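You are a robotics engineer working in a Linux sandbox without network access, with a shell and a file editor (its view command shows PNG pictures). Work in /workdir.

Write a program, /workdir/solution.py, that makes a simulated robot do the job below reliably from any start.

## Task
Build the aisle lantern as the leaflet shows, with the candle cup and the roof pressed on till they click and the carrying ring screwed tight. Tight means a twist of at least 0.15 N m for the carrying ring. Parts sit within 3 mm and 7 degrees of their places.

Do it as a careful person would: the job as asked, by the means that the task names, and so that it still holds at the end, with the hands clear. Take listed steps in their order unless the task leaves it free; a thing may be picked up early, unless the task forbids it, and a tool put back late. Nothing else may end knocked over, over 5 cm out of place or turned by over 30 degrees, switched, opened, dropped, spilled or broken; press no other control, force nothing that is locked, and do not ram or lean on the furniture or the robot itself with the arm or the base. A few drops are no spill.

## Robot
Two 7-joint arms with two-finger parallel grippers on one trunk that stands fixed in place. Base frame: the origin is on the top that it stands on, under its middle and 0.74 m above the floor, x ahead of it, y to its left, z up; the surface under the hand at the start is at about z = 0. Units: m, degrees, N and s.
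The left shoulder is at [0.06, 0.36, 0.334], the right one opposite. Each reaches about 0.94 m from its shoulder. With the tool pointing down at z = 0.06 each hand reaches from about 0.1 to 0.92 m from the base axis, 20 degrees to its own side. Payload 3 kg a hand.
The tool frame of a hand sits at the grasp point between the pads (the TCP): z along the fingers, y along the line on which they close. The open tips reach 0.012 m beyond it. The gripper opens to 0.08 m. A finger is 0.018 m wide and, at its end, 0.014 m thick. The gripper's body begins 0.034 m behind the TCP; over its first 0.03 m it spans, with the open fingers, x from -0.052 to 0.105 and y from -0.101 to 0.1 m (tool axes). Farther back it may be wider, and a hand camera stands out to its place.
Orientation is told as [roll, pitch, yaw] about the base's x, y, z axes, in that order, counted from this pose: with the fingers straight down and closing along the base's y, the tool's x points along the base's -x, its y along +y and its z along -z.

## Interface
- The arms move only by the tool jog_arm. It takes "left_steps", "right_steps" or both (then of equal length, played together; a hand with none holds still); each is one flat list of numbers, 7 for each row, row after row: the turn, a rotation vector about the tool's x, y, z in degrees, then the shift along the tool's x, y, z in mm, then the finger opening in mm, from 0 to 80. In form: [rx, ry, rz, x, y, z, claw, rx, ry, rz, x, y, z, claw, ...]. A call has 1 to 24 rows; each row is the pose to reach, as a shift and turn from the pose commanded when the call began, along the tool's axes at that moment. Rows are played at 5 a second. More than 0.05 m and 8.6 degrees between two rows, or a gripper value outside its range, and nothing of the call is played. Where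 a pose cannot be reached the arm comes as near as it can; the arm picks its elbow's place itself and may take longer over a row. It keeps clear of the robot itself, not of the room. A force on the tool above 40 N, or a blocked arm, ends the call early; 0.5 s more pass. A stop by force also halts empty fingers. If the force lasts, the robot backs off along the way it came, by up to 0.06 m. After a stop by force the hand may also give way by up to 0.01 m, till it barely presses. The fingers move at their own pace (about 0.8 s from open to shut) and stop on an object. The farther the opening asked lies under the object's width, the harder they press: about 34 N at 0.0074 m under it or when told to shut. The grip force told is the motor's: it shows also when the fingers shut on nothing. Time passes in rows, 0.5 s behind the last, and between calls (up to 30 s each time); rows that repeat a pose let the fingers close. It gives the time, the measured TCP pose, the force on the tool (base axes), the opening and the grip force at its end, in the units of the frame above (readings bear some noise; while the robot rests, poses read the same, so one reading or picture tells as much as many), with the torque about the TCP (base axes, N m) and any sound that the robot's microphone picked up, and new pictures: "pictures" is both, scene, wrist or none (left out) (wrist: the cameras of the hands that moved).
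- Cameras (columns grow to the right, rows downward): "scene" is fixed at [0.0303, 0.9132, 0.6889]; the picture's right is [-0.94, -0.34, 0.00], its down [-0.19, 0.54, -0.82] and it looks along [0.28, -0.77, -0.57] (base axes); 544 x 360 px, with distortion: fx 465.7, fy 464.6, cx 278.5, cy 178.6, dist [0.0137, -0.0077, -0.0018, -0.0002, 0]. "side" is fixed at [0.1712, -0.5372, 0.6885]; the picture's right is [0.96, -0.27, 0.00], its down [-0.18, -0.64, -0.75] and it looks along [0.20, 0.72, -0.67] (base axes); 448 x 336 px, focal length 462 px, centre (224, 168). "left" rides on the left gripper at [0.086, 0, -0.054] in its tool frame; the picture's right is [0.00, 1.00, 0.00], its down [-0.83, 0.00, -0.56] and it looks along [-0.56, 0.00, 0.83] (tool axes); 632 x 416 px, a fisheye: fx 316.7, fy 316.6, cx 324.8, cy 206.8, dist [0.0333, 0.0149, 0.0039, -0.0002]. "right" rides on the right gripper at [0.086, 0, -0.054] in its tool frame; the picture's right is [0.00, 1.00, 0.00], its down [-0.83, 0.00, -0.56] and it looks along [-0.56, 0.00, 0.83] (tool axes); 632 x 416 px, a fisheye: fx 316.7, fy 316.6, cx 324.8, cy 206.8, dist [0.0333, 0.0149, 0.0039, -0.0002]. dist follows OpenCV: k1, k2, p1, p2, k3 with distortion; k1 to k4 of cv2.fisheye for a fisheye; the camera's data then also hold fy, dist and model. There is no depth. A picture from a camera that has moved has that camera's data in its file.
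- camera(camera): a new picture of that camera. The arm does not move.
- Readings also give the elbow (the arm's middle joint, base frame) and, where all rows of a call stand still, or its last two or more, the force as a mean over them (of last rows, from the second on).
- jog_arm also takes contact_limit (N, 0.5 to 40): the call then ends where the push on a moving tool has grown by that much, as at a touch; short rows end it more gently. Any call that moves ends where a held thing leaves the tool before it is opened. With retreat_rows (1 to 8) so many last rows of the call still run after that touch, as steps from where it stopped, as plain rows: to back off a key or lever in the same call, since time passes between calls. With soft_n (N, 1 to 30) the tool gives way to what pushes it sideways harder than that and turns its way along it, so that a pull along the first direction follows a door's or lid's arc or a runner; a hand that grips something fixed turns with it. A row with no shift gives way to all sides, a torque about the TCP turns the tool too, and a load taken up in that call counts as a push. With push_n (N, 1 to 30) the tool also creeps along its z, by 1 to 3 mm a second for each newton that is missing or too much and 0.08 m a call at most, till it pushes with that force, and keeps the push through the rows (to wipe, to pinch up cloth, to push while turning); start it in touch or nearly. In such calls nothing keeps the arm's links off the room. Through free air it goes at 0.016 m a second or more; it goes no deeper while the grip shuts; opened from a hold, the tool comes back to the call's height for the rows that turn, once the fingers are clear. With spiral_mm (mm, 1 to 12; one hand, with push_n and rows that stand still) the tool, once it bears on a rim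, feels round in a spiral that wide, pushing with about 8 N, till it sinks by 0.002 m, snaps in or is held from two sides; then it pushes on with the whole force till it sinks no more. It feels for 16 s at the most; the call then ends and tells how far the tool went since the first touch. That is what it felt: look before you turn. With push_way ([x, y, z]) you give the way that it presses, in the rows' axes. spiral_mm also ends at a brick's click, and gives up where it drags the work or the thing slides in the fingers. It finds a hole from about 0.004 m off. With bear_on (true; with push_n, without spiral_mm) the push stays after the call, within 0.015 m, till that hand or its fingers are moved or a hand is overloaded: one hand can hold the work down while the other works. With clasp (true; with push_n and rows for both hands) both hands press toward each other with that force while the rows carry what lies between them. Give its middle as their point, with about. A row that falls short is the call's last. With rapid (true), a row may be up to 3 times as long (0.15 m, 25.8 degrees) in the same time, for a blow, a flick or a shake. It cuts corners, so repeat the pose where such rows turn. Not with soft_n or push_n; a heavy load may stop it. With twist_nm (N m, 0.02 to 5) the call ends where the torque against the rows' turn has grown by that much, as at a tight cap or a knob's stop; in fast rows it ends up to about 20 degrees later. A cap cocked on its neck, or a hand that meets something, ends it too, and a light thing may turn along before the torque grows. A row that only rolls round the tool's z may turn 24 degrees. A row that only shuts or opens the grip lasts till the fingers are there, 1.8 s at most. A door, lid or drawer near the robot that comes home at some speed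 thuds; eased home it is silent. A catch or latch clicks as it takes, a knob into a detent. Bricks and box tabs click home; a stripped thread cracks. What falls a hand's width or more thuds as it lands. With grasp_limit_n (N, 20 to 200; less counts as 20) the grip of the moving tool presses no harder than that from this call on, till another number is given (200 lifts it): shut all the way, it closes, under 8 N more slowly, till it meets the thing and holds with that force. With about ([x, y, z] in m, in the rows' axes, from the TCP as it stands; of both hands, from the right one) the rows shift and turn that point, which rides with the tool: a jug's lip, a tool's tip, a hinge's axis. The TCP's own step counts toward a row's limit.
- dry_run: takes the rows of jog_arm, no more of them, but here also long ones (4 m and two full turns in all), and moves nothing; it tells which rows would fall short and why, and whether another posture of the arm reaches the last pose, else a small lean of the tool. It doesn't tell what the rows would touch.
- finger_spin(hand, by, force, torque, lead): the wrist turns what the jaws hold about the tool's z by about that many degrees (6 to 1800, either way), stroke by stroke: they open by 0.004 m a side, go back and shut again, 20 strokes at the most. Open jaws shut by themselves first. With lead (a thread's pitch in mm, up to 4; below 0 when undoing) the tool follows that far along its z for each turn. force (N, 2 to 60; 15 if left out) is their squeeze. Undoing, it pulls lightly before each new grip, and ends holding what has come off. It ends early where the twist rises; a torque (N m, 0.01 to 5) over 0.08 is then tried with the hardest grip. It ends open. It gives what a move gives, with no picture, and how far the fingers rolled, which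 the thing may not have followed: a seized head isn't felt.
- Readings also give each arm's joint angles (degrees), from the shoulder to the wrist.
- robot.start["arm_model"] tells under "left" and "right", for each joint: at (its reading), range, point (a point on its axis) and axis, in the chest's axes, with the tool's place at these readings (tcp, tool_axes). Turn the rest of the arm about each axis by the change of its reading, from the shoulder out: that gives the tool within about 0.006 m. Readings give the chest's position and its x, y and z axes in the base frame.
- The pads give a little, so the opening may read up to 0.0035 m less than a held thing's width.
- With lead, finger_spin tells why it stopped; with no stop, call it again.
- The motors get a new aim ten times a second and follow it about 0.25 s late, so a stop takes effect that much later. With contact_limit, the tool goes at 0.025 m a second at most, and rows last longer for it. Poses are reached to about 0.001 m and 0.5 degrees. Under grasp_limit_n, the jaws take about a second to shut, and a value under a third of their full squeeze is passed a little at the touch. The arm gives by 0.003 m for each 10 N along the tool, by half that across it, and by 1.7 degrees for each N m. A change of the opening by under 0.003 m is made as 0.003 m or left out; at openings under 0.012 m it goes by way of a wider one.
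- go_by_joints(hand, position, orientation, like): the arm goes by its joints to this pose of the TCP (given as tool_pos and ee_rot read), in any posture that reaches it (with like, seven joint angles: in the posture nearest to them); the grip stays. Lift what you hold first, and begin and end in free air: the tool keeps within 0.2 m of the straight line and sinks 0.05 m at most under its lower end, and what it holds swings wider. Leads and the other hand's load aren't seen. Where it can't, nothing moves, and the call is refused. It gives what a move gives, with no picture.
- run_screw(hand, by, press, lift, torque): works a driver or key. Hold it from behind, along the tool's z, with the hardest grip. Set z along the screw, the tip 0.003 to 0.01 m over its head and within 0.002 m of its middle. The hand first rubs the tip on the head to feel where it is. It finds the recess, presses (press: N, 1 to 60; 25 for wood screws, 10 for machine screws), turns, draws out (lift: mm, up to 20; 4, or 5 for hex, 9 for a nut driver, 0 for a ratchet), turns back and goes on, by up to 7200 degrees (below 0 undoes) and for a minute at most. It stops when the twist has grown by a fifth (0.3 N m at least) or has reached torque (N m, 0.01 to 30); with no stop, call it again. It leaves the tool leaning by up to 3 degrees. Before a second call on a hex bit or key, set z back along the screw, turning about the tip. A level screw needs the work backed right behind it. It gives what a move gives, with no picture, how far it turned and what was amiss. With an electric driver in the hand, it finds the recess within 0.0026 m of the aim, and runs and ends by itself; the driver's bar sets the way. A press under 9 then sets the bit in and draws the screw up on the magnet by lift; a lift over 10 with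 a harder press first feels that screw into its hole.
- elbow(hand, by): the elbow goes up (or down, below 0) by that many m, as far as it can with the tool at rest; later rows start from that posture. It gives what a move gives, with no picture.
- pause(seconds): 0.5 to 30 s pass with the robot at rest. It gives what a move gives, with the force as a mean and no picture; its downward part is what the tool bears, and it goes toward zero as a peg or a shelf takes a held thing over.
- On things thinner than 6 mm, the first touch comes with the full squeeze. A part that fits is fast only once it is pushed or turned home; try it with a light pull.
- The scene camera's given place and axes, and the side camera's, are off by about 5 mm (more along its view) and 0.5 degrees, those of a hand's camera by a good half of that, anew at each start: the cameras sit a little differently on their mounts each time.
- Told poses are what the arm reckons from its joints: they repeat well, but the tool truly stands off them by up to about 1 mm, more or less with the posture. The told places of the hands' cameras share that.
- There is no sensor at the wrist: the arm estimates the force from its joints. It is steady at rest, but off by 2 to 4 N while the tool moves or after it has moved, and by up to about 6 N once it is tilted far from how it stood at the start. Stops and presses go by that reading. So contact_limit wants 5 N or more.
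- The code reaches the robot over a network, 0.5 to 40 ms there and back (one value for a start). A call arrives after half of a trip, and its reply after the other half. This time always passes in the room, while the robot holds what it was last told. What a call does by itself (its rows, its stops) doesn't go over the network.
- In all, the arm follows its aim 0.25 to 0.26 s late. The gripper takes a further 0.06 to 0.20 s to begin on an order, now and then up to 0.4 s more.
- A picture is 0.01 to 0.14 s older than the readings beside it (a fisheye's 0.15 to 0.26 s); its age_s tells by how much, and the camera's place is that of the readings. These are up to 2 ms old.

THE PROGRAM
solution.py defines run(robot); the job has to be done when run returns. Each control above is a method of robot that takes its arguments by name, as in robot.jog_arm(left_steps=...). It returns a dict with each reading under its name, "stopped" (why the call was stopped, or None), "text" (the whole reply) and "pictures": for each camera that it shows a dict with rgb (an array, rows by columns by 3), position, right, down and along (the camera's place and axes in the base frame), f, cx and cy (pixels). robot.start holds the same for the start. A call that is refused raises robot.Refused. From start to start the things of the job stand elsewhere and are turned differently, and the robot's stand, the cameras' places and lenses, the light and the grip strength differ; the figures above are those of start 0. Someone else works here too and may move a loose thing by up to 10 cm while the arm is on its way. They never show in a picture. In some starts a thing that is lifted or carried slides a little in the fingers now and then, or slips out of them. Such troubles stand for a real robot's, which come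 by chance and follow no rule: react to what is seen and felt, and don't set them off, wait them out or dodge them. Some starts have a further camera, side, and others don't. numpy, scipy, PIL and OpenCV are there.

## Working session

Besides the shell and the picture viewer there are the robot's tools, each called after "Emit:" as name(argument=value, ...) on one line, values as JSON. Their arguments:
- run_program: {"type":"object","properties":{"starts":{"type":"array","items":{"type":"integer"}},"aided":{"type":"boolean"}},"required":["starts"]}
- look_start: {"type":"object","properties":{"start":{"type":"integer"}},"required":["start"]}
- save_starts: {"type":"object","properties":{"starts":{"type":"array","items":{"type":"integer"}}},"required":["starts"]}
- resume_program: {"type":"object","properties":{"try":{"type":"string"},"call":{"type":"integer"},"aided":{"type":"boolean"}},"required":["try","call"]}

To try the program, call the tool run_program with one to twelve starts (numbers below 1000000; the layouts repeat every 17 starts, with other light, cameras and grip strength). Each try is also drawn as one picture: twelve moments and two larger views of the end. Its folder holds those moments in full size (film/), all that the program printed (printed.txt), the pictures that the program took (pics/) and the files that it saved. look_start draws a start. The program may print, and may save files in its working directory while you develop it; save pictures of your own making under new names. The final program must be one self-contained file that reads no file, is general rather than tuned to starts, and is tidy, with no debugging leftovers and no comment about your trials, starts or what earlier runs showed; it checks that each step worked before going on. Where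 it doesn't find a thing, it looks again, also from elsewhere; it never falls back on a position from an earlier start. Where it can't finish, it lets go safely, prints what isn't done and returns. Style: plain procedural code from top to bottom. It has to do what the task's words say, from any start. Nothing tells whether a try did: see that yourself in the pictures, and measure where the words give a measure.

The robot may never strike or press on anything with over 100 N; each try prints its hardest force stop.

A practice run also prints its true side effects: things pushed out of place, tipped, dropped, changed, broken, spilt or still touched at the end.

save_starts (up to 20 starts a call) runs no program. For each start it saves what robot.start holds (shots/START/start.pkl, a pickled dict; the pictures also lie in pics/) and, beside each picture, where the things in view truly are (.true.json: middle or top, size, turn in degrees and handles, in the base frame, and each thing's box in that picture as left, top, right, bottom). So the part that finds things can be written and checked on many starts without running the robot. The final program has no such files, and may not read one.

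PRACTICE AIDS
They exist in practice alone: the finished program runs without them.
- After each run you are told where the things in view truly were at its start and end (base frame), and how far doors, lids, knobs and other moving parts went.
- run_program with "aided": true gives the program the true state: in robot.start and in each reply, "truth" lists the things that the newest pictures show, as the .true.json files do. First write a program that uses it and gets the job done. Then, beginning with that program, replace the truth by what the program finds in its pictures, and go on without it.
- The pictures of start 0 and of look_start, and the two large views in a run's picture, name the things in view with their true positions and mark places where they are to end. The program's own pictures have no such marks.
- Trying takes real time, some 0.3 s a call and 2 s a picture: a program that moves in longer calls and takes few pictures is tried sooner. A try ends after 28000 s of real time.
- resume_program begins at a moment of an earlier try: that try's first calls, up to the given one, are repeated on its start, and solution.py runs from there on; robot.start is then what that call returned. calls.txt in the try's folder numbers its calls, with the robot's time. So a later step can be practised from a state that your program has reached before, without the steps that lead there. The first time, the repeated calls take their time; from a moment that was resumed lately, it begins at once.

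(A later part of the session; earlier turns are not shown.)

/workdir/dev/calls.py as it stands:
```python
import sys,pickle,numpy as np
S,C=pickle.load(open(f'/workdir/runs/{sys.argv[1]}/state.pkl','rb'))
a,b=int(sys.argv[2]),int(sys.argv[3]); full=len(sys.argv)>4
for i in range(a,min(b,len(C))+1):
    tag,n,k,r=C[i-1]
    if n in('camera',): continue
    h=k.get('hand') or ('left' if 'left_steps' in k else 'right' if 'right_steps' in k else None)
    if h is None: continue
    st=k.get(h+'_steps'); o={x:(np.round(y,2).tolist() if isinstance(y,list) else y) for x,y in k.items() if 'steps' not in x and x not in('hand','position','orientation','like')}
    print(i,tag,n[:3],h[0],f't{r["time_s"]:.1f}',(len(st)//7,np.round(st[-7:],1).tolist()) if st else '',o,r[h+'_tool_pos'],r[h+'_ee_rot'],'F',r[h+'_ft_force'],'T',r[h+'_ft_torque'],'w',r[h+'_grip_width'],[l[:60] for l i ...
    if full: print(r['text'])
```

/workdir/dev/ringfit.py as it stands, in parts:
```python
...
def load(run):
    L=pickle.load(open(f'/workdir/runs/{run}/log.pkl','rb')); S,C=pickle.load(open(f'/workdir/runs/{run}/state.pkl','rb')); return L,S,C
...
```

Emit:
run_program(starts=[0,2,13,22,26,29,21,31], aided=true)

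```text
start 0: the program ran to its end; ended at 766 s after 415 calls; force stops 0; side effects: none; picture: runs/032_start0/film.png
truly, at the start (base frame, m): lantern frame middle [0.179, 0.191, 0.072], turned -88.0 degrees; votive candle middle [0.295, 0.24, 0.026], turned 149.0 degrees; lantern pane middle [0.379, 0.02, 0.07], turned -6.0 degrees; lantern pane middle [0.374, -0.024, 0.07], turned -6.0 degrees; lantern pane middle [0.368, -0.075, 0.07], turned -6.0 degrees; lantern pane middle [0.363, -0.119, 0.07], turned -6.0 degrees; chimney hood middle [0.523, -0.002, 0.006], turned -123.0 degrees; candle cup middle [0.436, 0.133, 0.024], turned 61.0 degrees; lantern roof middle [0.338, 0.445, 0.046], turned -97.0 degrees; carrying ring middle [0.21, -0.006, 0.01], turned 56.0 degrees; leaflet middle [0.615, 0.392, 0.133], turned -86.0 degrees; pane block middle [0.371, -0.049, 0.016], turned -96.0 degrees
truly, at the end (base frame, m): lantern frame middle [0.224, 0.114, 0.072], turned -88.0 degrees; votive candle middle [0.295, 0.24, 0.026], turned 149.0 degrees; lantern pane middle [0.222, 0.166, 0.08], turned 2.0 degrees; lantern pane middle [0.276, 0.116, 0.08], turned 92.0 degrees; lantern pane middle [0.226, 0.062, 0.08], turned 2.0 degrees; lantern pane middle [0.372, -0.044, 0.034], turned -6.0 degrees; chimney hood middle [0.523, -0.002, 0.006], turned -123.0 degrees; candle cup middle [0.436, 0.133, 0.024], turned 61.0 degrees; lantern roof middle [0.338, 0.445, 0.046], turned -97.0 degrees; carrying ring middle [0.21, -0.006, 0.01], turned 56.0 degrees; pane block middle [0.371, -0.049, 0.016], turned -96.0 degrees

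start 2: the program ran to its end; ended at 420 s after 241 calls; force stops 0; side effects: none; picture: runs/032_start2/film.png
truly, at the start (base frame, m): lantern frame middle [0.267, 0.106, 0.072], turned 96.0 degrees; votive candle middle [0.214, 0.272, 0.026], turned -41.0 degrees; lantern pane middle [0.368, -0.018, 0.07], turned 11.0 degrees; lantern pane middle [0.376, -0.062, 0.07], turned 11.0 degrees; lantern pane middle [0.385, -0.112, 0.07], turned 11.0 degrees; lantern pane middle [0.394, -0.156, 0.07], turned 11.0 degrees; chimney hood middle [0.1, -0.148, 0.006], turned 169.0 degrees; candle cup middle [0.444, 0.169, 0.024], turned 180.0 degrees; lantern roof middle [0.388, 0.368, 0.046], turned 11.0 degrees; carrying ring middle [0.078, 0.142, 0.01], turned -131.0 degrees; leaflet middle [0.591, 0.45, 0.133], turned -90.0 degrees; pane block middle [0.381, -0.087, 0.016], turned -79.0 degrees
truly, at the end (base frame, m): lantern frame middle [0.216, 0.058, 0.072], turned 96.0 degrees; votive candle middle [0.214, 0.272, 0.026], turned -41.0 degrees; lantern pane middle [0.211, 0.11, 0.08], turned 6.0 degrees; lantern pane middle [0.267, 0.064, 0.08], turned 96.0 degrees; chimney hood middle [0.1, -0.148, 0.006], turned 169.0 degrees; candle cup middle [0.444, 0.169, 0.024], turned 180.0 degrees; lantern roof middle [0.216, 0.058, 0.181], turned 6.0 degrees; carrying ring middle [0.078, 0.142, 0.01], turned -131.0 degrees; pane block middle [0.381, -0.087, 0.016], turned -79.0 degrees

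start 13: the program ran to its end; ended at 756 s after 414 calls; force stops 0; side effects: none; picture: runs/032_start13/film.png
truly, at the start (base frame, m): lantern frame middle [0.181, 0.104, 0.072], turned 61.0 degrees; votive candle middle [0.358, 0.43, 0.026], turned -78.0 degrees; lantern pane middle [0.344, -0.021, 0.07], turned 21.0 degrees; lantern pane middle [0.36, -0.063, 0.07], turned 21.0 degrees; lantern pane middle [0.379, -0.111, 0.07], turned 21.0 degrees; lantern pane middle [0.395, -0.152, 0.07], turned 21.0 degrees; chimney hood middle [0.346, 0.211, 0.006], turned -119.0 degrees; candle cup middle [0.45, 0.266, 0.024], turned 114.0 degrees; lantern roof middle [0.235, 0.466, 0.046], turned 10.0 degrees; carrying ring middle [0.224, -0.077, 0.01], turned -130.0 degrees; leaflet middle [0.611, 0.491, 0.133], turned -94.0 degrees; pane block middle [0.37, -0.087, 0.016], turned -69.0 degrees
truly, at the end (base frame, m): lantern frame middle [0.215, 0.126, 0.072], turned 61.0 degrees; votive candle middle [0.358, 0.43, 0.026], turned -78.0 degrees; lantern pane middle [0.19, 0.081, 0.08], turned -29.0 degrees; lantern pane middle [0.24, 0.172, 0.08], turned 151.0 degrees; lantern pane middle [0.37, -0.089, 0.034], turned 21.0 degrees; lantern pane middle [0.26, 0.101, 0.08], turned 61.0 degrees; chimney hood middle [0.346, 0.211, 0.006], turned -119.0 degrees; candle cup middle [0.45, 0.266, 0.024], turned 114.0 degrees; lantern roof middle [0.235, 0.466, 0.046], turned 10.0 degrees; carrying ring middle [0.224, -0.077, 0.01], turned -130.0 degrees; pane block middle [0.37, -0.087, 0.016], turned -69.0 degrees

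start 22: the program ran to its end; ended at 282 s after 155 calls; force stops 0; side effects: none; picture: runs/032_start22/film.png
truly, at the start (base frame, m): lantern frame middle [0.374, 0.249, 0.072], turned 87.0 degrees; votive candle middle [0.224, 0.337, 0.026], turned 73.0 degrees; lantern pane middle [0.392, 0.036, 0.07], turned 13.0 degrees; lantern pane middle [0.402, -0.007, 0.07], turned 13.0 degrees; lantern pane middle [0.413, -0.057, 0.07], turned 13.0 degrees; lantern pane middle [0.423, -0.1, 0.07], turned 13.0 degrees; chimney hood middle [0.237, 0.19, 0.006], turned -162.0 degrees; candle cup middle [0.165, 0.418, 0.024], turned 76.0 degrees; lantern roof middle [0.382, 0.431, 0.046], turned -79.0 degrees; carrying ring middle [0.208, -0.118, 0.01], turned 173.0 degrees; leaflet middle [0.584, 0.517, 0.133], turned -95.0 degrees
truly, at the end (base frame, m): lantern frame middle [0.374, 0.249, 0.072], turned 87.0 degrees; votive candle middle [0.224, 0.337, 0.026], turned 73.0 degrees; lantern pane middle [0.377, 0.301, 0.08], turned -3.0 degrees; lantern pane middle [0.521, 0.023, 0.002], turned -48.0 degrees; lantern pane middle [0.323, 0.252, 0.08], turned 87.0 degrees; lantern pane middle [0.371, 0.197, 0.08], turned -3.0 degrees; chimney hood middle [0.237, 0.19, 0.006], turned -162.0 degrees; candle cup middle [0.165, 0.418, 0.024], turned 76.0 degrees; lantern roof middle [0.382, 0.431, 0.046], turned -79.0 degrees; carrying ring middle [0.208, -0.118, 0.01], turned 173.0 degrees; leaflet middle [0.584, 0.517, 0.133], turned -95.0 degrees; pane block middle [0.407, -0.032, 0.016], turned -77.0 degrees

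start 26: the program ran to its end; ended at 368 s after 209 calls; force stops 0; side effects: none; picture: runs/032_start26/film.png
truly, at the start (base frame, m): lantern frame middle [0.402, 0.195, 0.072], turned 60.0 degrees; votive candle middle [0.236, 0.281, 0.026], turned -180.0 degrees; lantern pane middle [0.247, 0.019, 0.07], turned 27.0 degrees; lantern pane middle [0.267, -0.021, 0.07], turned 27.0 degrees; lantern pane middle [0.291, -0.066, 0.07], turned 27.0 degrees; lantern pane middle [0.311, -0.106, 0.07], turned 27.0 degrees; chimney hood middle [0.194, 0.135, 0.006], turned 5.0 degrees; candle cup middle [0.169, 0.266, 0.024], turned -135.0 degrees; lantern roof middle [0.282, 0.447, 0.046], turned 0.0 degrees; carrying ring middle [0.413, -0.015, 0.01], turned -127.0 degrees; leaflet middle [0.551, 0.544, 0.133], turned -88.0 degrees
truly, at the end (base frame, m): lantern frame middle [0.402, 0.195, 0.072], turned 60.0 degrees; votive candle middle [0.236, 0.281, 0.026], turned -180.0 degrees; lantern pane middle [0.358, 0.221, 0.08], turned 60.0 degrees; lantern pane middle [0.163, -0.114, 0.002], turned 179.0 degrees; lantern pane middle [0.377, 0.15, 0.08], turned -30.0 degrees; lantern pane middle [0.447, 0.169, 0.08], turned 60.0 degrees; chimney hood middle [0.194, 0.135, 0.006], turned 5.0 degrees; candle cup middle [0.169, 0.266, 0.024], turned -135.0 degrees; lantern roof middle [0.282, 0.447, 0.046], turned 0.0 degrees; carrying ring middle [0.413, -0.015, 0.01], turned -127.0 degrees; pane block middle [0.279, -0.043, 0.016], turned -63.0 degrees; leaflet middle [0.551, 0.544, 0.133], turned -88.0 degrees

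start 29: the program ran to its end; ended at 280 s after 155 calls; force stops 0; side effects: none; picture: runs/032_start29/film.png
truly, at the start (base frame, m): lantern frame middle [0.332, 0.133, 0.072], turned -9.0 degrees; votive candle middle [0.209, 0.204, 0.026], turned 94.0 degrees; lantern pane middle [0.305, 0.006, 0.07], turned -1.0 degrees; lantern pane middle [0.304, -0.038, 0.07], turned -1.0 degrees; lantern pane middle [0.303, -0.089, 0.07], turned -1.0 degrees; lantern pane middle [0.302, -0.134, 0.07], turned -1.0 degrees; chimney hood middle [0.48, 0.199, 0.006], turned -50.0 degrees; candle cup middle [0.214, 0.307, 0.024], turned 98.0 degrees; lantern roof middle [0.398, 0.35, 0.046], turned 145.0 degrees; carrying ring middle [0.145, 0.119, 0.01], turned 70.0 degrees; leaflet middle [0.651, 0.334, 0.133], turned -89.0 degrees; pane block middle [0.303, -0.064, 0.016], turned -91.0 degrees
truly, at the end (base frame, m): lantern frame middle [0.332, 0.133, 0.072], turned -9.0 degrees; votive candle middle [0.209, 0.204, 0.026], turned 94.0 degrees; lantern pane middle [0.34, 0.184, 0.08], turned -9.0 degrees; lantern pane middle [0.324, 0.082, 0.08], turned -9.0 degrees; lantern pane middle [0.439, -0.054, 0.002], turned 18.0 degrees; lantern pane middle [0.383, 0.125, 0.08], turned -99.0 degrees; chimney hood middle [0.48, 0.199, 0.006], turned -50.0 degrees; candle cup middle [0.214, 0.307, 0.024], turned 98.0 degrees; lantern roof middle [0.398, 0.35, 0.046], turned 145.0 degrees; carrying ring middle [0.145, 0.119, 0.01], turned 70.0 degrees; pane block middle [0.303, -0.064, 0.016], turned -91.0 degrees; leaflet middle [0.651, 0.334, 0.133], turned -89.0 degrees

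start 21: the program ran to its end; ended at 772 s after 434 calls; force stops 3, the hardest at 40 N; side effects: none; picture: runs/032_start21/film.png
truly, at the start (base frame, m): lantern frame middle [0.252, 0.076, 0.072], turned 101.0 degrees; votive candle middle [0.263, 0.314, 0.026], turned 6.0 degrees; lantern pane middle [0.528, -0.089, 0.07], turned -25.0 degrees; lantern pane middle [0.51, -0.13, 0.07], turned -25.0 degrees; lantern pane middle [0.488, -0.177, 0.07], turned -25.0 degrees; lantern pane middle [0.47, -0.217, 0.07], turned -25.0 degrees; chimney hood middle [0.286, -0.259, 0.006], turned -171.0 degrees; candle cup middle [0.067, 0.183, 0.024], turned 109.0 degrees; lantern roof middle [0.391, 0.288, 0.046], turned -136.0 degrees; carrying ring middle [0.281, -0.067, 0.01], turned -116.0 degrees; leaflet middle [0.633, 0.272, 0.133], turned -93.0 degrees; pane block middle [0.499, -0.153, 0.016], turned -115.0 degrees
truly, at the end (base frame, m): lantern frame middle [0.252, 0.076, 0.072], turned 101.0 degrees; votive candle middle [0.263, 0.314, 0.026], turned 6.0 degrees; lantern pane middle [0.242, 0.127, 0.08], turned 11.0 degrees; lantern pane middle [0.303, 0.087, 0.08], turned 101.0 degrees; lantern pane middle [0.576, -0.585, 0.002], turned 5.0 degrees; lantern pane middle [0.262, 0.025, 0.08], turned 11.0 degrees; chimney hood middle [0.286, -0.259, 0.006], turned -171.0 degrees; candle cup middle [0.067, 0.183, 0.024], turned 109.0 degrees; lantern roof middle [0.391, 0.288, 0.046], turned -136.0 degrees; carrying ring middle [0.281, -0.067, 0.01], turned -116.0 degrees

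start 31: the program ran to its end; ended at 271 s after 154 calls; force stops 0; side effects: none; picture: runs/032_start31/film.png
truly, at the start (base frame, m): lantern frame middle [0.354, 0.166, 0.072], turned 40.0 degrees; votive candle middle [0.318, 0.339, 0.026], turned 69.0 degrees; lantern pane middle [0.233, 0.03, 0.07], turned -36.0 degrees; lantern pane middle [0.207, -0.005, 0.07], turned -36.0 degrees; lantern pane middle [0.176, -0.047, 0.07], turned -36.0 degrees; lantern pane middle [0.15, -0.083, 0.07], turned -36.0 degrees; chimney hood middle [0.426, -0.067, 0.006], turned -49.0 degrees; candle cup middle [0.505, 0.134, 0.024], turned 4.0 degrees; lantern roof middle [0.52, 0.347, 0.046], turned -15.0 degrees; carrying ring middle [0.136, 0.074, 0.01], turned 63.0 degrees; leaflet middle [0.701, 0.105, 0.133], turned -138.0 degrees; pane block middle [0.191, -0.026, 0.016], turned -126.0 degrees
truly, at the end (base frame, m): lantern frame middle [0.354, 0.166, 0.072], turned 40.0 degrees; votive candle middle [0.318, 0.339, 0.026], turned 69.0 degrees; lantern pane middle [0.316, -0.078, 0.002], turned -35.0 degrees; lantern pane middle [0.393, 0.199, 0.08], turned -50.0 degrees; lantern pane middle [0.386, 0.126, 0.08], turned 40.0 degrees; lantern pane middle [0.314, 0.132, 0.08], turned -50.0 degrees; chimney hood middle [0.426, -0.067, 0.006], turned -49.0 degrees; candle cup middle [0.505, 0.134, 0.024], turned 4.0 degrees; lantern roof middle [0.52, 0.347, 0.046], turned -15.0 degrees; carrying ring middle [0.136, 0.074, 0.01], turned 63.0 degrees; pane block middle [0.191, -0.026, 0.016], turned -126.0 degrees
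```

```bash
cd /workdir/runs; for s in 0 2 13 22 26 29 21 31; do echo "== $s"; grep -v "^  #" 032_start$s/trace.txt | cut -c1-170 | grep -v "^take pane . .* True\| lower True" | uniq -c| head -26; done
```

```text
== 0
      1 take frame right cost -0.1 lean 0 -> True 0.014 t 75.9
      1 slid frame
      1 pane 1: the pane 1 was dropped on purpose
      1 FOUND t 133 lean 106 ends in block [ -88.   -1.   36. -207.   -1.    2.] err [ 0. -0. -1. -1. -1.  1.]
      1 pane 4: the pane 1 has been dragged to where a finger can get under it
      1 FOUND t 312 lean 90 ends in block [ -90.   -0.   33. -213.    2.   33.] err [ 0. -0. -1. -1. -0. -1.]
      1 pane 4: the pane 1 has been dragged to where a finger can get under it
      1 FOUND t 363 lean 90 ends in block [ -30.   -1.   33. -153.   -0.   33.] err [ 0. -1. -1. -1. -1. -1.]
      1 pane 4: the pane 1 has been dragged to where a finger can get under it
      1 FOUND t 413 lean 90 ends in block [  -9.    0.   33. -132.   -1.   33.] err [-1.  0. -1. -1.  0. -1.]
      1 pane 4: the pane 1 was not where the fingers sought it
      1 FOUND t 471 lean 90 ends in block [  -8.    0.   33. -131.   -1.   33.] err [-1.  0. -1. -0. -0. -1.]
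      1 pane 4: the pane 1 was not where the fingers sought it
      1 FOUND t 529 lean 90 ends in block [  -7.   -0.   33. -130.   -1.   33.] err [-0.  0. -1. -0.  0. -1.]
      1 pane 4: the pane 1 was not where the fingers sought it
      1 FOUND t 590 lean 90 ends in block [  -8.    1.   33. -131.   -1.   33.] err [-1.  0. -1. -0.  0. -1.]
      1 pane 4: the pane 1 was not where the fingers sought it
      1 FOUND t 634 lean 90 ends in block [  -8.   -0.   33. -131.   -1.   33.] err [-1. -0. -1. -1. -0. -1.]
      1 pane 4: the pane 1 was not where the fingers sought it
      1 FOUND t 693 lean 90 ends in block [  -8.    0.   33. -131.   -1.   33.] err [-1. -0. -1. -1. -0. -1.]
      1 pane 4: the pane 1 was not where the fingers sought it
      1 FOUND t 738 lean 90 ends in block [  -8.   -0.   33. -131.   -2.   33.] err [-0.  0. -1. -0.  0. -1.]
      1 pane 4: the pane 1 was not where the fingers sought it
      1 GAVE UP pane 4
      1 END calls 415 pics 89 sim 766.1 real 1060 cpu 120
== 2
      1 pane 3: the pane 3 was dropped on purpose
      1 FOUND t 186 lean 90 ends in block [  11.    0.   33. -111.    2.   33.] err [-0. -0. -1.  0. -0. -1.]
      1 pane 4: the pane 3 has been dragged to where a finger can get under it
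      1 FOUND t 273 lean 90 ends in block [  -1.   -1.   33. -124.    0.   33.] err [ 0. -1. -1.  1. -1. -1.]
      1 scooped [-1.3, -1.1, -2.5]
      1 put down
      1   [posture off] right [ 61.   2.  -0. 125.  -0.  53. -35.] [-12.   0.  12.  -0.  -1.   1.   0.]
      1 take roof right cost 0.3 lean 0 -> True 0.0357 t 371.8
      1   [222 t393 roof] ['heard: snap']
      1  pushed 28 True [-4.9, -10.2, 26.3]
      1 slide [-0.05081526 -0.04814363]
      1 take frame right cost 0.0 lean 0 -> True 0.007 t 409.8
      1 slid frame
      1 slid to [-0.    -0.    -0.    -0.     0.    -0.004] False True
      1 END calls 241 pics 52 sim 420.1 real 659 cpu 47
== 13
      1 take frame right cost -0.1 lean 0 -> True 0.0139 t 74.0
      1 slid frame
      1 pane 2: the pane 2 was dropped on purpose
      1 FOUND t 168 lean 90 ends in block [ -27.   -1.   33. -150.   -1.   33.] err [-0.  1. -1. -1.  1. -1.]
      1 pane 4: the pane 2 has been dragged to where a finger can get under it
      1 FOUND t 293 lean 90 ends in block [ -80.   -1.   33. -203.   -2.   33.] err [ 0. -0. -1. -1. -1. -1.]
      1 pane 4: the pane 2 has been dragged to where a finger can get under it
      1 FOUND t 346 lean 90 ends in block [ -10.    0.   33. -133.    0.   33.] err [-0.  0. -1. -0.  0. -1.]
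      1 pane 4: the pane 2 was not where the fingers sought it
      1 FOUND t 403 lean 90 ends in block [ -10.    0.   33. -133.   -0.   33.] err [ 0. -0. -1.  0. -0. -1.]
      1 pane 4: the pane 2 was not where the fingers sought it
      1 FOUND t 450 lean 90 ends in block [ -10.    0.   33. -133.   -1.   33.] err [ 0. -0. -1.  0. -0. -1.]
      1 pane 4: the pane 2 was not where the fingers sought it
      1 FOUND t 509 lean 90 ends in block [ -10.    0.   33. -133.   -1.   33.] err [ 0.  0. -1.  0. -0. -1.]
      1 pane 4: the pane 2 was not where the fingers sought it
      1 FOUND t 570 lean 90 ends in block [ -10.    0.   33. -133.   -0.   33.] err [-0.  0. -1. -0.  0. -1.]
      1 pane 4: the pane 2 was not where the fingers sought it
      1 FOUND t 630 lean 90 ends in block [ -10.    1.   33. -133.    0.   33.] err [ 0. -0. -1. -0. -0. -1.]
      1 pane 4: the pane 2 was not where the fingers sought it
      1 FOUND t 675 lean 90 ends in block [ -10.    0.   33. -133.    0.   33.] err [-0.  0. -1. -0.  0. -1.]
      1 pane 4: the pane 2 was not where the fingers sought it
      1 FOUND t 726 lean 90 ends in block [ -10.   -0.   33. -133.   -0.   33.] err [ 0.  0. -1.  0.  0. -1.]
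      1 pane 4: the pane 2 was not where the fingers sought it
      1 GAVE UP pane 4
      1 END calls 414 pics 88 sim 756.2 real 1053 cpu 119
== 22
      1 pane 3: the pane 3 was dropped on purpose
      1 FOUND t 192 lean 90 ends in block [  58. -176.    1.   -2.  -68.    1.] err [-1.  1. -0. -0.  1. -0.]
     10 pane 4: the hands cannot get at the pane 3
      1 GAVE UP pane 4
      1 END calls 155 pics 29 sim 282.2 real 476 cpu 59
== 26
      1   [posture off] left [ 62.   2.  -0. 127.  -0.  51.  89.] [-21.   0.  21.  -0.  -1.   0.   1.]
      1   [66 t121 pane 2] ['stopped in row 4 (left hand): the held thing left the tool; the commanded pose is now the ']
      1 pane 2: the pane 2 slipped out of the fingers
      1 FOUND t 152 lean 0 ends in block [-24.  -1.   8. -24.  -1. 131.] err None
      1 pane 3: the pane 3 was dropped on purpose
      1 FOUND t 244 lean 90 ends in block [ 45. 107.   2. -63. 165.   2.] err [   1.  123.   -1.   -3. -123.   -1.]
      1   [151 t267 pane 4] ['stopped in row 4 (right hand): the held thing left the tool; the commanded pose is now the']
      1 pane 3: the pane 4 slipped out of the fingers
      1 FOUND t 292 lean 0 ends in block [ 72.   1.   8.  72.   1. 131.] err [ 83. 195.   6.  81.  72. 129.]
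     10 pane 4: the hands cannot get at the pane 3
      1 GAVE UP pane 4
      1 END calls 209 pics 41 sim 367.8 real 585 cpu 64
== 29
      1 pane 2: the pane 2 was dropped on purpose
      1 FOUND t 164 lean 90 ends in block [ -45. -156.    1.   71. -115.    1.] err [  37. -116.   -1.  -39.  118.   -1.]
     10 pane 4: the hands cannot get at the pane 2
      1 GAVE UP pane 4
      1 END calls 155 pics 29 sim 279.8 real 465 cpu 55
== 21
      1  lower False 0.1272 False
      1 pane 2: the pane 2 was dropped on purpose
      1 FOUND t 159 lean 90 ends in block [ -35.  -89.    2.   36. -189.    2.] err [-1.  1. -1. -1.  1. -1.]
      1   [105 t181 pane 3] ['stopped in row 5 (right hand): the held thing left the tool; the commanded pose is now the']
      1 pane 2: the pane 3 slipped out of the fingers
      1 FOUND t 206 lean 27 ends in block [ 24.  -3.  29.  80.  -3. 139.] err [ -55.   91.   27. -152.  118.  137.]
      1 pane 2: the pane 3 has been pushed upright
      1 FOUND t 251 lean 0 ends in block [ 24.  -2.   8.  24.  -2. 131.] err [ -56.   92.    6. -177.   68.  129.]
      1   [posture off] right [ 61.  -3.  -0. 131.  -0.  52. -39.] [-16.  -0.  16.   0.   1.  -0.  -1.]
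      1   [posture off] right [  60.   -0.    1.  119.   11.   57. -133.] [-17.  -0.  17.  -0.   0.   0.   0.]
      1   [posture off] right [  70.   -1.   -0.  129.   -0.   52. -121.] [-22.  -0.  23.   0.   1.  -0.  -0.]
      1 pane 4: the pane 2 has been dragged to where a finger can get under it
      1 FOUND t 383 lean 90 ends in block [-301. -223.    2. -396. -301.    2.] err [-1. -0. -1.  0. -0. -1.]
      1 pane 4: the pane 2 has been dragged to where a finger can get under it
      1 FOUND t 432 lean 90 ends in block [-306. -224.    2. -403. -300.    2.] err [ 1. -5. -1. -0. -5. -1.]
      1 pane 4: the pane 2 has been dragged to where a finger can get under it
      1 FOUND t 481 lean 90 ends in block [-300. -217.    2. -400. -288.    2.] err [-1.  1. -1. -1.  1. -1.]
      1 pane 4: the pane 2 has been dragged to where a finger can get under it
      1 FOUND t 529 lean 90 ends in block [-308. -220.    2. -415. -280.    2.] err [ 0. -1. -1. -0. -1. -1.]
      1 pane 4: the pane 2 was not where the fingers sought it
      1 FOUND t 574 lean 90 ends in block [-306. -219.    2. -413. -280.    2.] err [-0.  1. -1.  1.  1. -1.]
      1 pane 4: the pane 2 was not where the fingers sought it
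      1 FOUND t 616 lean 90 ends in block [-307. -218.    2. -414. -280.    2.] err [-1.  1. -1.  0.  1. -1.]
      1   [355 t636 take pane 2] ['stopped in row 1 (right hand): the force on the tool passed its limit at 40 N (the reading']
      1 pane 4: the pane 2 was not where the fingers sought it
      1 FOUND t 661 lean 90 ends in block [-307. -219.    1. -414. -280.    1.] err [-1.  0. -1. -0.  0. -1.]
== 31
      1 pane 4: the pane 4 was dropped on purpose
      1 FOUND t 243 lean 90 ends in block [ -29. -133.    1.   93. -130.    1.] err [ -71. -101.   -0.   71.  100.   -0.]
      9 pane 4: the hands cannot get at the pane 4
      1 GAVE UP pane 4
      1 END calls 154 pics 29 sim 270.7 real 470 cpu 44
```

```bash
cd /workdir/dev; python3 - <<'EOF'
import pickle
for r in ('032_start0','032_start13','032_start21'):
    S,C=pickle.load(open(f'/workdir/runs/{r}/state.pkl','rb'))
    print(r,[(i+1,c[0]) for i,c in enumerate(C) if i and c[0]!=C[i-1][0]][:60])
EOF
sed -n '/dragged/,$p' ../runs/032_start13/trace.txt | head -30 | cut -c1-150
```

```text
032_start0 [(31, 'take frame'), (43, ''), (50, 'take pane 1'), (59, 'pane 1'), (65, ''), (80, 'take pane 2'), (89, 'pane 2'), (90, 'ins pane 2'), (101, 'pane 2'), (103, 'take pane 3'), (112, 'pane 3'), (113, 'ins pane 3'), (124, 'pane 3'), (126, 'take pane 4'), (135, 'pane 4'), (136, 'ins pane 4'), (148, 'pane 4'), (150, 'drag'), (164, ''), (182, 'drag'), (192, ''), (207, 'drag'), (217, ''), (232, 'take pane 1'), (244, ''), (262, 'take pane 1'), (275, ''), (293, 'take pane 1'), (305, ''), (324, 'take pane 1'), (334, ''), (349, 'take pane 1'), (362, ''), (380, 'take pane 1'), (389, ''), (404, 'take pane 1')]
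032_start13 [(31, 'take frame'), (40, ''), (47, 'take pane 1'), (56, 'pane 1'), (57, 'ins pane 1'), (68, 'pane 1'), (70, 'take pane 2'), (79, 'pane 2'), (85, ''), (100, 'take pane 3'), (109, 'pane 3'), (110, 'ins pane 3'), (121, 'pane 3'), (123, 'take pane 4'), (132, 'pane 4'), (133, 'ins pane 4'), (144, 'pane 4'), (146, 'drag'), (156, ''), (171, 'drag'), (181, ''), (196, 'take pane 2'), (208, ''), (227, 'take pane 2'), (237, ''), (253, 'take pane 2'), (266, ''), (285, 'take pane 2'), (297, ''), (316, 'take pane 2'), (329, ''), (348, 'take pane 2'), (357, ''), (372, 'take pane 2'), (384, ''), (402, 'take pane 2')]
032_start21 [(32, 'take pane 1'), (41, 'pane 1'), (42, 'ins pane 1'), (63, 'pane 1'), (65, 'take pane 2'), (74, 'pane 2'), (81, ''), (96, 'take pane 3'), (105, 'pane 3'), (107, ''), (122, 'right pane 3'), (132, ''), (147, 'take pane 3'), (156, 'pane 3'), (157, 'ins pane 3'), (169, 'pane 3'), (171, 'take pane 4'), (180, 'pane 4'), (181, 'ins pane 4'), (192, 'pane 4'), (194, 'drag'), (206, ''), (221, 'drag'), (231, ''), (246, 'drag'), (256, ''), (271, 'drag'), (281, ''), (296, 'take pane 2'), (306, ''), (322, 'take pane 2'), (332, ''), (347, 'take pane 2'), (357, ''), (374, 'take pane 2'), (384, ''), (400, 'take pane 2'), (410, ''), (425, 'take pane 2')]
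pane 4: the pane 2 has been dragged to where a finger can get under it
FOUND t 293 lean 90 ends in block [ -80.   -1.   33. -203.   -2.   33.] err [ 0. -0. -1. -1. -1. -1.]
  #38 look r pane 2 moved 0.3 err(-22.5,56.9,60.7;-1)
  #39 look r pane 2 moved 0.2 err(-22.4,56.7,60.7;-1)
pane 4: the pane 2 has been dragged to where a finger can get under it
FOUND t 346 lean 90 ends in block [ -10.    0.   33. -133.    0.   33.] err [-0.  0. -1. -0.  0. -1.]
  #44 look l pane 2 moved 0.5 err(-22.0,57.8,60.7;0)
  #45 look l pane 2 moved 0.2 err(-21.9,57.7,60.7;0)
pane 4: the pane 2 was not where the fingers sought it
FOUND t 403 lean 90 ends in block [ -10.    0.   33. -133.   -0.   33.] err [ 0. -0. -1.  0. -0. -1.]
  #50 look r pane 2 moved 0.9 err(-21.9,58.3,60.7;-0)
  #51 look r pane 2 moved 0.7 err(-22.1,58.9,60.7;-0)
pane 4: the pane 2 was not where the fingers sought it
FOUND t 450 lean 90 ends in block [ -10.    0.   33. -133.   -1.   33.] err [ 0. -0. -1.  0. -0. -1.]
  #56 look l pane 2 moved 0.9 err(-21.8,58.1,60.7;0)
  #57 look l pane 2 moved 0.2 err(-21.8,57.9,60.7;0)
pane 4: the pane 2 was not where the fingers sought it
FOUND t 509 lean 90 ends in block [ -10.    0.   33. -133.   -1.   33.] err [ 0.  0. -1.  0. -0. -1.]
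  #62 look l pane 2 moved 0.7 err(-22.2,58.0,60.7;0)
  #63 look l pane 2 moved 0.7 err(-22.5,57.5,60.7;0)
pane 4: the pane 2 was not where the fingers sought it
FOUND t 570 lean 90 ends in block [ -10.    0.   33. -133.   -0.   33.] err [-0.  0. -1. -0.  0. -1.]
  #68 look l pane 2 moved 0.9 err(-22.8,57.5,60.7;0)
  #69 look l pane 2 moved 0.8 err(-22.3,57.8,60.7;0)
pane 4: the pane 2 was not where the fingers sought it
FOUND t 630 lean 90 ends in block [ -10.    1.   33. -133.    0.   33.] err [ 0. -0. -1. -0. -0. -1.]
  #74 look r pane 2 moved 0.9 err(-22.1,58.1,60.7;-0)
  #75 look r pane 2 moved 0.8 err(-22.0,58.9,60.7;-0)
pane 4: the pane 2 was not where the fingers sought it
FOUND t 675 lean 90 ends in block [ -10.    0.   33. -133.    0.   33.] err [-0.  0. -1. -0.  0. -1.]
```

```bash
cd /workdir/dev; python3 calls.py 032_start13 146 156 | cut -c1-260; echo; python3 calls.py 032_start13 196 209| cut -c1-260; python3 calls.py 032_start13 227 238| cut -c1-260; echo;  python3 calls.py 032_start0 150 164 | cut -c1-260; echo;  python3 calls.py 032_start0 182 192 | cut -c1-260
```

```text
146 drag jog r t254.0 (1, [0.0, 0.0, 0.0, 0.0, 0.0, 0.0, 44.0]) {} [0.1906, 0.0816, 0.2742] [0.2, 0.4, 151.2] F [-0.3, -1.8, 0.1] T [0.25, 0.04, 0.04] w 0.0436 [] 
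147 drag go_ r t255.9  {} [0.3876, -0.1314, 0.1992] [0.1, -0.1, 110.4] F [-1.1, -0.7, 0.5] T [0.03, -0.06, -0.04] w 0.0436 [] 
150 drag jog r t262.1 (4, [-0.0, 0.0, 0.1, 0.2, -0.2, 110.0, 44.0]) {'contact_limit': 10} [0.387, -0.1315, 0.0895] [0.1, 0.0, 110.5] F [-0.9, -0.8, 0.5] T [0.17, -0.04, 0.18] w 0.0436 [] 
153 drag jog r t265.2 (2, [-0.0, 0.0, 0.0, 0.2, 0.1, 30.0, 44.0]) {'contact_limit': 8} [0.3871, -0.1313, 0.0597] [0.1, 0.0, 110.5] F [-2.0, -1.3, 1.5] T [0.2, -0.2, 0.22] w 0.0436 [] 
154 drag jog r t269.7 (20, [0.0, 0.0, 0.0, 0.0, 0.0, 0.0, 44.0]) {'push_n': 5} [0.3871, -0.1315, 0.0472] [0.0, 0.0, 110.5] F [-2.6, -1.4, 5.2] T [0.14, -0.1, 0.2] w 0.0436 [] 
155 drag jog r t271.2 (5, [-0.0, 0.0, -0.5, -19.8, 0.8, 0.5, 44.0]) {'push_n': 5} [0.3799, -0.1136, 0.0472] [0.0, 0.1, 110.9] F [0.7, -3.7, 4.9] T [0.2, -0.04, 0.09] w 0.0436 [] 
156  jog l t272.0 (1, [0.0, 0.0, 0.0, 0.0, 0.0, 0.0, 80.0]) {} [0.2593, 0.3068, 0.8272] [-0.2, 0.0, 74.7] F [1.4, -0.8, -1.3] T [0.0, 0.01, 0.13] w 0.0799 [] 

196 take pane 2 jog l t354.0 (1, [0.0, 0.0, 0.0, 0.0, 0.0, 0.0, 76.0]) {} [0.2594, 0.3068, 0.8272] [-0.2, 0.0, 74.7] F [0.9, -1.0, -1.3] T [0.28, -0.1, -0.25] w 0.0759 [] 
197 take pane 2 go_ r t356.2  {} [0.3424, -0.0461, 0.6316] [0.0, 0.2, -41.3] F [-1.5, -1.6, -1.7] T [0.22, -0.03, 0.12] w 0.0436 [] 
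198 take pane 2 go_ r t358.3  {} [0.206, -0.2145, 0.8272] [0.3, 0.1, -43.5] F [1.4, -1.1, -0.9] T [0.25, 0.13, 0.01] w 0.0436 [] 
199 take pane 2 go_ l t360.2  {} [0.4795, 0.0667, 0.5889] [22.4, -0.1, 49.3] F [-0.6, -1.9, -1.4] T [0.12, -0.13, -0.04] w 0.0759 [] 
200 take pane 2 go_ l t361.9  {} [0.3888, -0.1398, 0.2023] [44.9, 0.1, 21.0] F [-1.7, -0.3, -2.5] T [0.2, -0.07, -0.03] w 0.0759 [] 
203 take pane 2 jog l t368.6 (5, [-0.0, 0.0, -0.0, -0.5, -84.7, 85.0, 76.0]) {'contact_limit': 10} [0.39, -0.1395, 0.0826] [45.1, 0.1, 21.0] F [-1.3, -1.1, -2.1] T [0.31, 0.07, -0.23] w 0.0759 [] 
206 take pane 2 jog l t370.9 (2, [-0.0, 0.1, -0.1, -0.2, -14.2, 14.0, 76.0]) {'contact_limit': 8} [0.3902, -0.1399, 0.0774] [44.9, 0.1, 21.0] F [-1.9, -1.1, 0.1] T [0.22, -0.03, -0.32] w 0.0759 [] stopped in row 1 (left hand): the force on the tool changed 
207 take pane 2 jog l t373.0 (8, [-0.0, 0.0, 0.0, 0.2, 88.2, -88.5, 76.0]) {} [0.3898, -0.1395, 0.2022] [45.0, 0.1, 21.0] F [-2.5, -0.2, -2.1] T [0.29, -0.05, -0.31] w 0.0759 [] 
208  jog l t373.7 (1, [0.0, 0.0, 0.0, 0.0, 0.0, 0.0, 76.0]) {} [0.3898, -0.1395, 0.2019] [45.1, 0.1, 21.0] F [-2.5, -0.3, -2.2] T [0.29, -0.06, -0.32] w 0.0759 [] 
209  jog l t375.6 (7, [-0.0, -0.0, 0.0, 0.2, 76.0, -76.3, 76.0]) {} [0.3897, -0.1396, 0.3098] [45.0, 0.1, 21.0] F [-0.5, -1.1, -1.4] T [0.1, 0.05, -0.09] w 0.0759 [] 
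227 take pane 2 jog r t412.1 (1, [0.0, 0.0, 0.0, 0.0, 0.0, 0.0, 76.0]) {} [0.34, -0.0302, 0.3298] [0.1, 0.0, -40.4] F [-1.2, -0.4, 0.8] T [0.06, -0.07, 0.19] w 0.0756 [] 
228 take pane 2 go_ r t414.8  {} [0.3591, -0.085, 0.2531] [14.1, 20.0, -3.8] F [0.2, 0.2, 0.6] T [-0.06, 0.23, 0.05] w 0.0756 [] 
229 take pane 2 go_ r t417.1  {} [0.39, -0.1396, 0.2021] [45.0, -0.2, 20.8] F [-3.0, 0.6, -1.9] T [0.24, 0.11, -0.05] w 0.0756 [] 
232 take pane 2 jog r t423.8 (5, [0.0, -0.0, 0.0, -0.3, -84.3, 85.4, 76.0]) {'contact_limit': 10} [0.3894, -0.1392, 0.0821] [45.0, -0.1, 20.8] F [-2.5, 0.2, -1.7] T [0.26, 0.14, 0.02] w 0.0756 [] 
235 take pane 2 jog r t426.0 (2, [-0.0, 0.0, -0.0, -0.1, -13.7, 14.6, 76.0]) {'contact_limit': 8} [0.3893, -0.1397, 0.0775] [44.8, -0.1, 20.8] F [-2.1, -0.4, 0.9] T [0.24, 0.24, -0.08] w 0.0756 [] stopped in row 1 (right hand): the force on the tool changed
236 take pane 2 jog r t428.1 (8, [0.0, 0.0, 0.0, -0.2, 88.0, -88.6, 76.0]) {} [0.3894, -0.1395, 0.2023] [45.0, -0.1, 20.8] F [-1.0, -0.8, -2.6] T [0.18, 0.37, -0.07] w 0.0756 [] 
237  jog l t428.9 (1, [0.0, 0.0, 0.0, 0.0, 0.0, 0.0, 76.0]) {} [0.1629, 0.1813, 0.8273] [0.0, 0.2, 17.7] F [-0.4, -0.4, -3.1] T [0.06, -0.08, 0.06] w 0.0759 [] 
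238  jog r t429.6 (1, [0.0, 0.0, 0.0, 0.0, 0.0, 0.0, 76.0]) {} [0.3895, -0.1394, 0.2022] [45.0, -0.1, 20.8] F [-1.0, -1.2, -2.5] T [0.2, 0.37, -0.08] w 0.0756 [] 

150 drag jog l t258.1 (1, [0.0, 0.0, 0.0, 0.0, 0.0, 0.0, 44.0]) {} [0.2386, 0.2568, 0.8272] [0.0, -0.1, 58.4] F [1.1, 1.2, 0.3] T [-0.13, 0.17, -0.08] w 0.0439 [] 
151 drag go_ r t260.2  {} [0.3473, 0.0184, 0.5646] [-6.0, -3.6, 128.3] F [1.6, 0.6, 0.6] T [-0.05, 0.13, -0.13] w 0.0216 [] 
152 drag go_ r t262.6  {} [0.1136, -0.1604, 0.8277] [0.0, 0.2, -175.9] F [1.4, -0.2, 1.0] T [0.03, 0.21, -0.07] w 0.0216 [] 
153 drag go_ l t265.0  {} [0.4503, -0.0212, 0.5755] [0.0, 0.3, -18.9] F [2.6, 1.4, 0.5] T [-0.02, 0.28, -0.05] w 0.0439 [] 
154 drag go_ l t267.2  {} [0.3589, -0.1535, 0.1957] [0.1, 0.2, -96.4] F [-0.1, -1.2, 0.6] T [0.13, 0.15, -0.05] w 0.0439 [] 
157 drag jog l t273.4 (4, [-0.0, 0.0, -0.0, 0.9, -0.7, 110.0, 44.0]) {'contact_limit': 10} [0.3588, -0.153, 0.086] [0.1, 0.2, -96.2] F [1.4, 0.9, -0.4] T [-0.19, 0.24, 0.0] w 0.0439 [] 
160 drag jog l t276.4 (2, [-0.0, 0.0, -0.0, -1.1, 0.4, 30.0, 44.0]) {'contact_limit': 8} [0.359, -0.1534, 0.0563] [0.1, 0.2, -96.2] F [1.0, 1.1, 0.6] T [-0.26, 0.08, -0.03] w 0.0439 [] 
161 drag jog l t280.9 (20, [0.0, 0.0, 0.0, 0.0, 0.0, 0.0, 44.0]) {'push_n': 5} [0.3594, -0.154, 0.0469] [0.1, 0.2, -96.2] F [1.7, -0.2, 4.6] T [-0.18, 0.21, -0.05] w 0.0439 [] 
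162 drag jog l t282.9 (7, [0.0, -0.0, -0.0, 33.6, 0.1, 0.1, 44.0]) {'push_n': 5} [0.3626, -0.1214, 0.047] [0.0, -0.1, -96.3] F [0.4, -3.3, 5.5] T [-0.14, -0.05, 0.03] w 0.0439 [] 
163 drag jog l t285.2 (9, [0.0, 0.1, 0.2, 44.4, -0.6, 0.2, 44.0]) {'push_n': 5} [0.3669, -0.0774, 0.0468] [0.0, -0.1, -96.2] F [2.7, -1.9, 4.0] T [-0.15, 0.18, -0.06] w 0.0439 [] 
164  jog l t285.9 (1, [0.0, 0.0, 0.0, 0.0, 0.0, 0.0, 44.0]) {} [0.3669, -0.0773, 0.0468] [0.0, -0.1, -96.2] F [2.6, -1.9, 4.0] T [-0.15, 0.18, -0.07] w 0.0439 [] 

182 drag jog r t319.7 (1, [0.0, 0.0, 0.0, 0.0, 0.0, 0.0, 44.0]) {} [0.3601, -0.0501, 0.3301] [0.2, 0.0, -43.9] F [1.2, 0.1, 1.4] T [0.1, 0.07, -0.07] w 0.0437 [] 
183 drag go_ r t323.6  {} [0.3657, -0.0797, 0.1993] [0.0, 0.0, 82.5] F [0.4, -0.4, 0.7] T [0.17, -0.09, -0.03] w 0.0437 [] 
186 drag jog r t329.9 (4, [0.0, 0.0, -0.1, -0.1, 0.1, 110.0, 44.0]) {'contact_limit': 10} [0.3661, -0.0805, 0.0891] [0.0, 0.0, 82.4] F [1.2, 1.1, 0.1] T [-0.17, 0.04, 0.01] w 0.0437 [] 
189 drag jog r t332.9 (2, [0.0, 0.0, -0.0, -0.3, 0.0, 30.0, 44.0]) {'contact_limit': 8} [0.3663, -0.0796, 0.059] [0.0, 0.0, 82.4] F [1.4, 0.7, 2.9] T [0.03, 0.11, 0.06] w 0.0437 [] 
190 drag jog r t337.4 (20, [0.0, 0.0, 0.0, 0.0, 0.0, 0.0, 44.0]) {'push_n': 5} [0.3664, -0.0792, 0.052] [0.0, 0.0, 82.4] F [1.6, 0.4, 3.0] T [0.07, 0.08, 0.02] w 0.0437 [] 
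191 drag jog r t340.9 (15, [-0.0, 0.0, -1.0, -81.1, 1.3, 5.3, 44.0]) {'push_n': 5} [0.376, 0.0008, 0.0471] [0.0, 0.2, 83.3] F [0.4, -3.5, 6.7] T [0.11, -0.07, -0.15] w 0.0437 [] 
192  jog l t341.6 (1, [0.0, 0.0, 0.0, 0.0, 0.0, 0.0, 44.0]) {} [0.2056, 0.214, 0.8271] [0.2, 0.1, -86.8] F [-0.1, 0.3, -0.6] T [-0.02, 0.1, -0.14] w 0.0439 [] 
```

```bash
cd /workdir/runs; grep -h "left the tool" 0*/trace.txt | sed 's/.*t[0-9]* \(.*\)\] .*stopped in \(row [0-9]*\).*/\1 \2/' | sed 's/pane [0-9]/pane/' | sort | uniq -c; grep -h "slipped out" 0*/trace.txt | sed 's/.*the \([a-z]*\).* slipped.*/\1/' | sort | uniq -c; echo; grep -c "^take pane . .* True" 0*/trace.txt | awk -F: '{s+=$2} END{print s}'; grep -A1 "pane . slipped" 02[4-9]*/trace.txt 03*/trace.txt | grep -v slipped | grep -v "^--" | cut -c1-110; grep -h "pane" 028*/printed.txt
```

```text
      1   [421 t748 put ring] ['heard: thud', 'stopped (left hand): the held thing left the tool; the commanded pose is now the measured ']
      1  row 2
      2  row 5
      1  row 8
      1 candle row 6
      1 cup row 4
      1 hood row 5
      9 pane row 4
      1 pane row 5
      1 pane row 7
      1 roof row 1
      1 roof row 2
      2 roof row 9
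      4 
      1     lose(job, load.name, "slipped out of the fingers")
      1 candle
      1 cup
      1 hood
     11 pane
      5 ring
      4 roof

290
024_start20/trace.txt-FALLEN pane 4 [ 0.552 -0.17   0.071]
025_start35/trace.txt-END calls 91 pics 20 sim 174.0 real 369 cpu 34
025_start41/trace.txt-END calls 41 pics 10 sim 87.9 real 195 cpu 26
025_start46/trace.txt-END calls 67 pics 15 sim 133.0 real 277 cpu 29
030_start13/trace.txt-END calls 217 pics 51 sim 362.8 real 623 cpu 30
031_start13/trace.txt-FOUND t 252 lean 0 ends in block [ 72.   0.   8.  72.   0. 131.] err [-37.  95. -26. -81
031_start3/trace.txt-FOUND t 194 lean 0 ends in block [ 24.  -0.   8.  24.  -0. 131.] err None
032_start21/trace.txt-FOUND t 206 lean 27 ends in block [ 24.  -3.  29.  80.  -3. 139.] err [ -55.   91.   27.
032_start26/trace.txt-FOUND t 152 lean 0 ends in block [-24.  -1.   8. -24.  -1. 131.] err None
032_start26/trace.txt-FOUND t 292 lean 0 ends in block [ 72.   1.   8.  72.   1. 131.] err [ 83. 195.   6.  81
Not done: cup, candle, pane 1, pane 2, pane 3, pane 4, roof, hood, ring, screwing
pane 3: the pane 3 slipped out of the fingers
pane 4: the pane 4 slipped out of the fingers
pane 4: cannot find the pane 4
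pane 4: cannot find the pane 4
pane 4: cannot find the pane 4
pane 4: cannot find the pane 4
pane 4: cannot find the pane 4
pane 4: cannot find the pane 4
pane 4: cannot find the pane 4
pane 4: cannot find the pane 4
Not done: pane 4, roof, hood, ring, screwing
```

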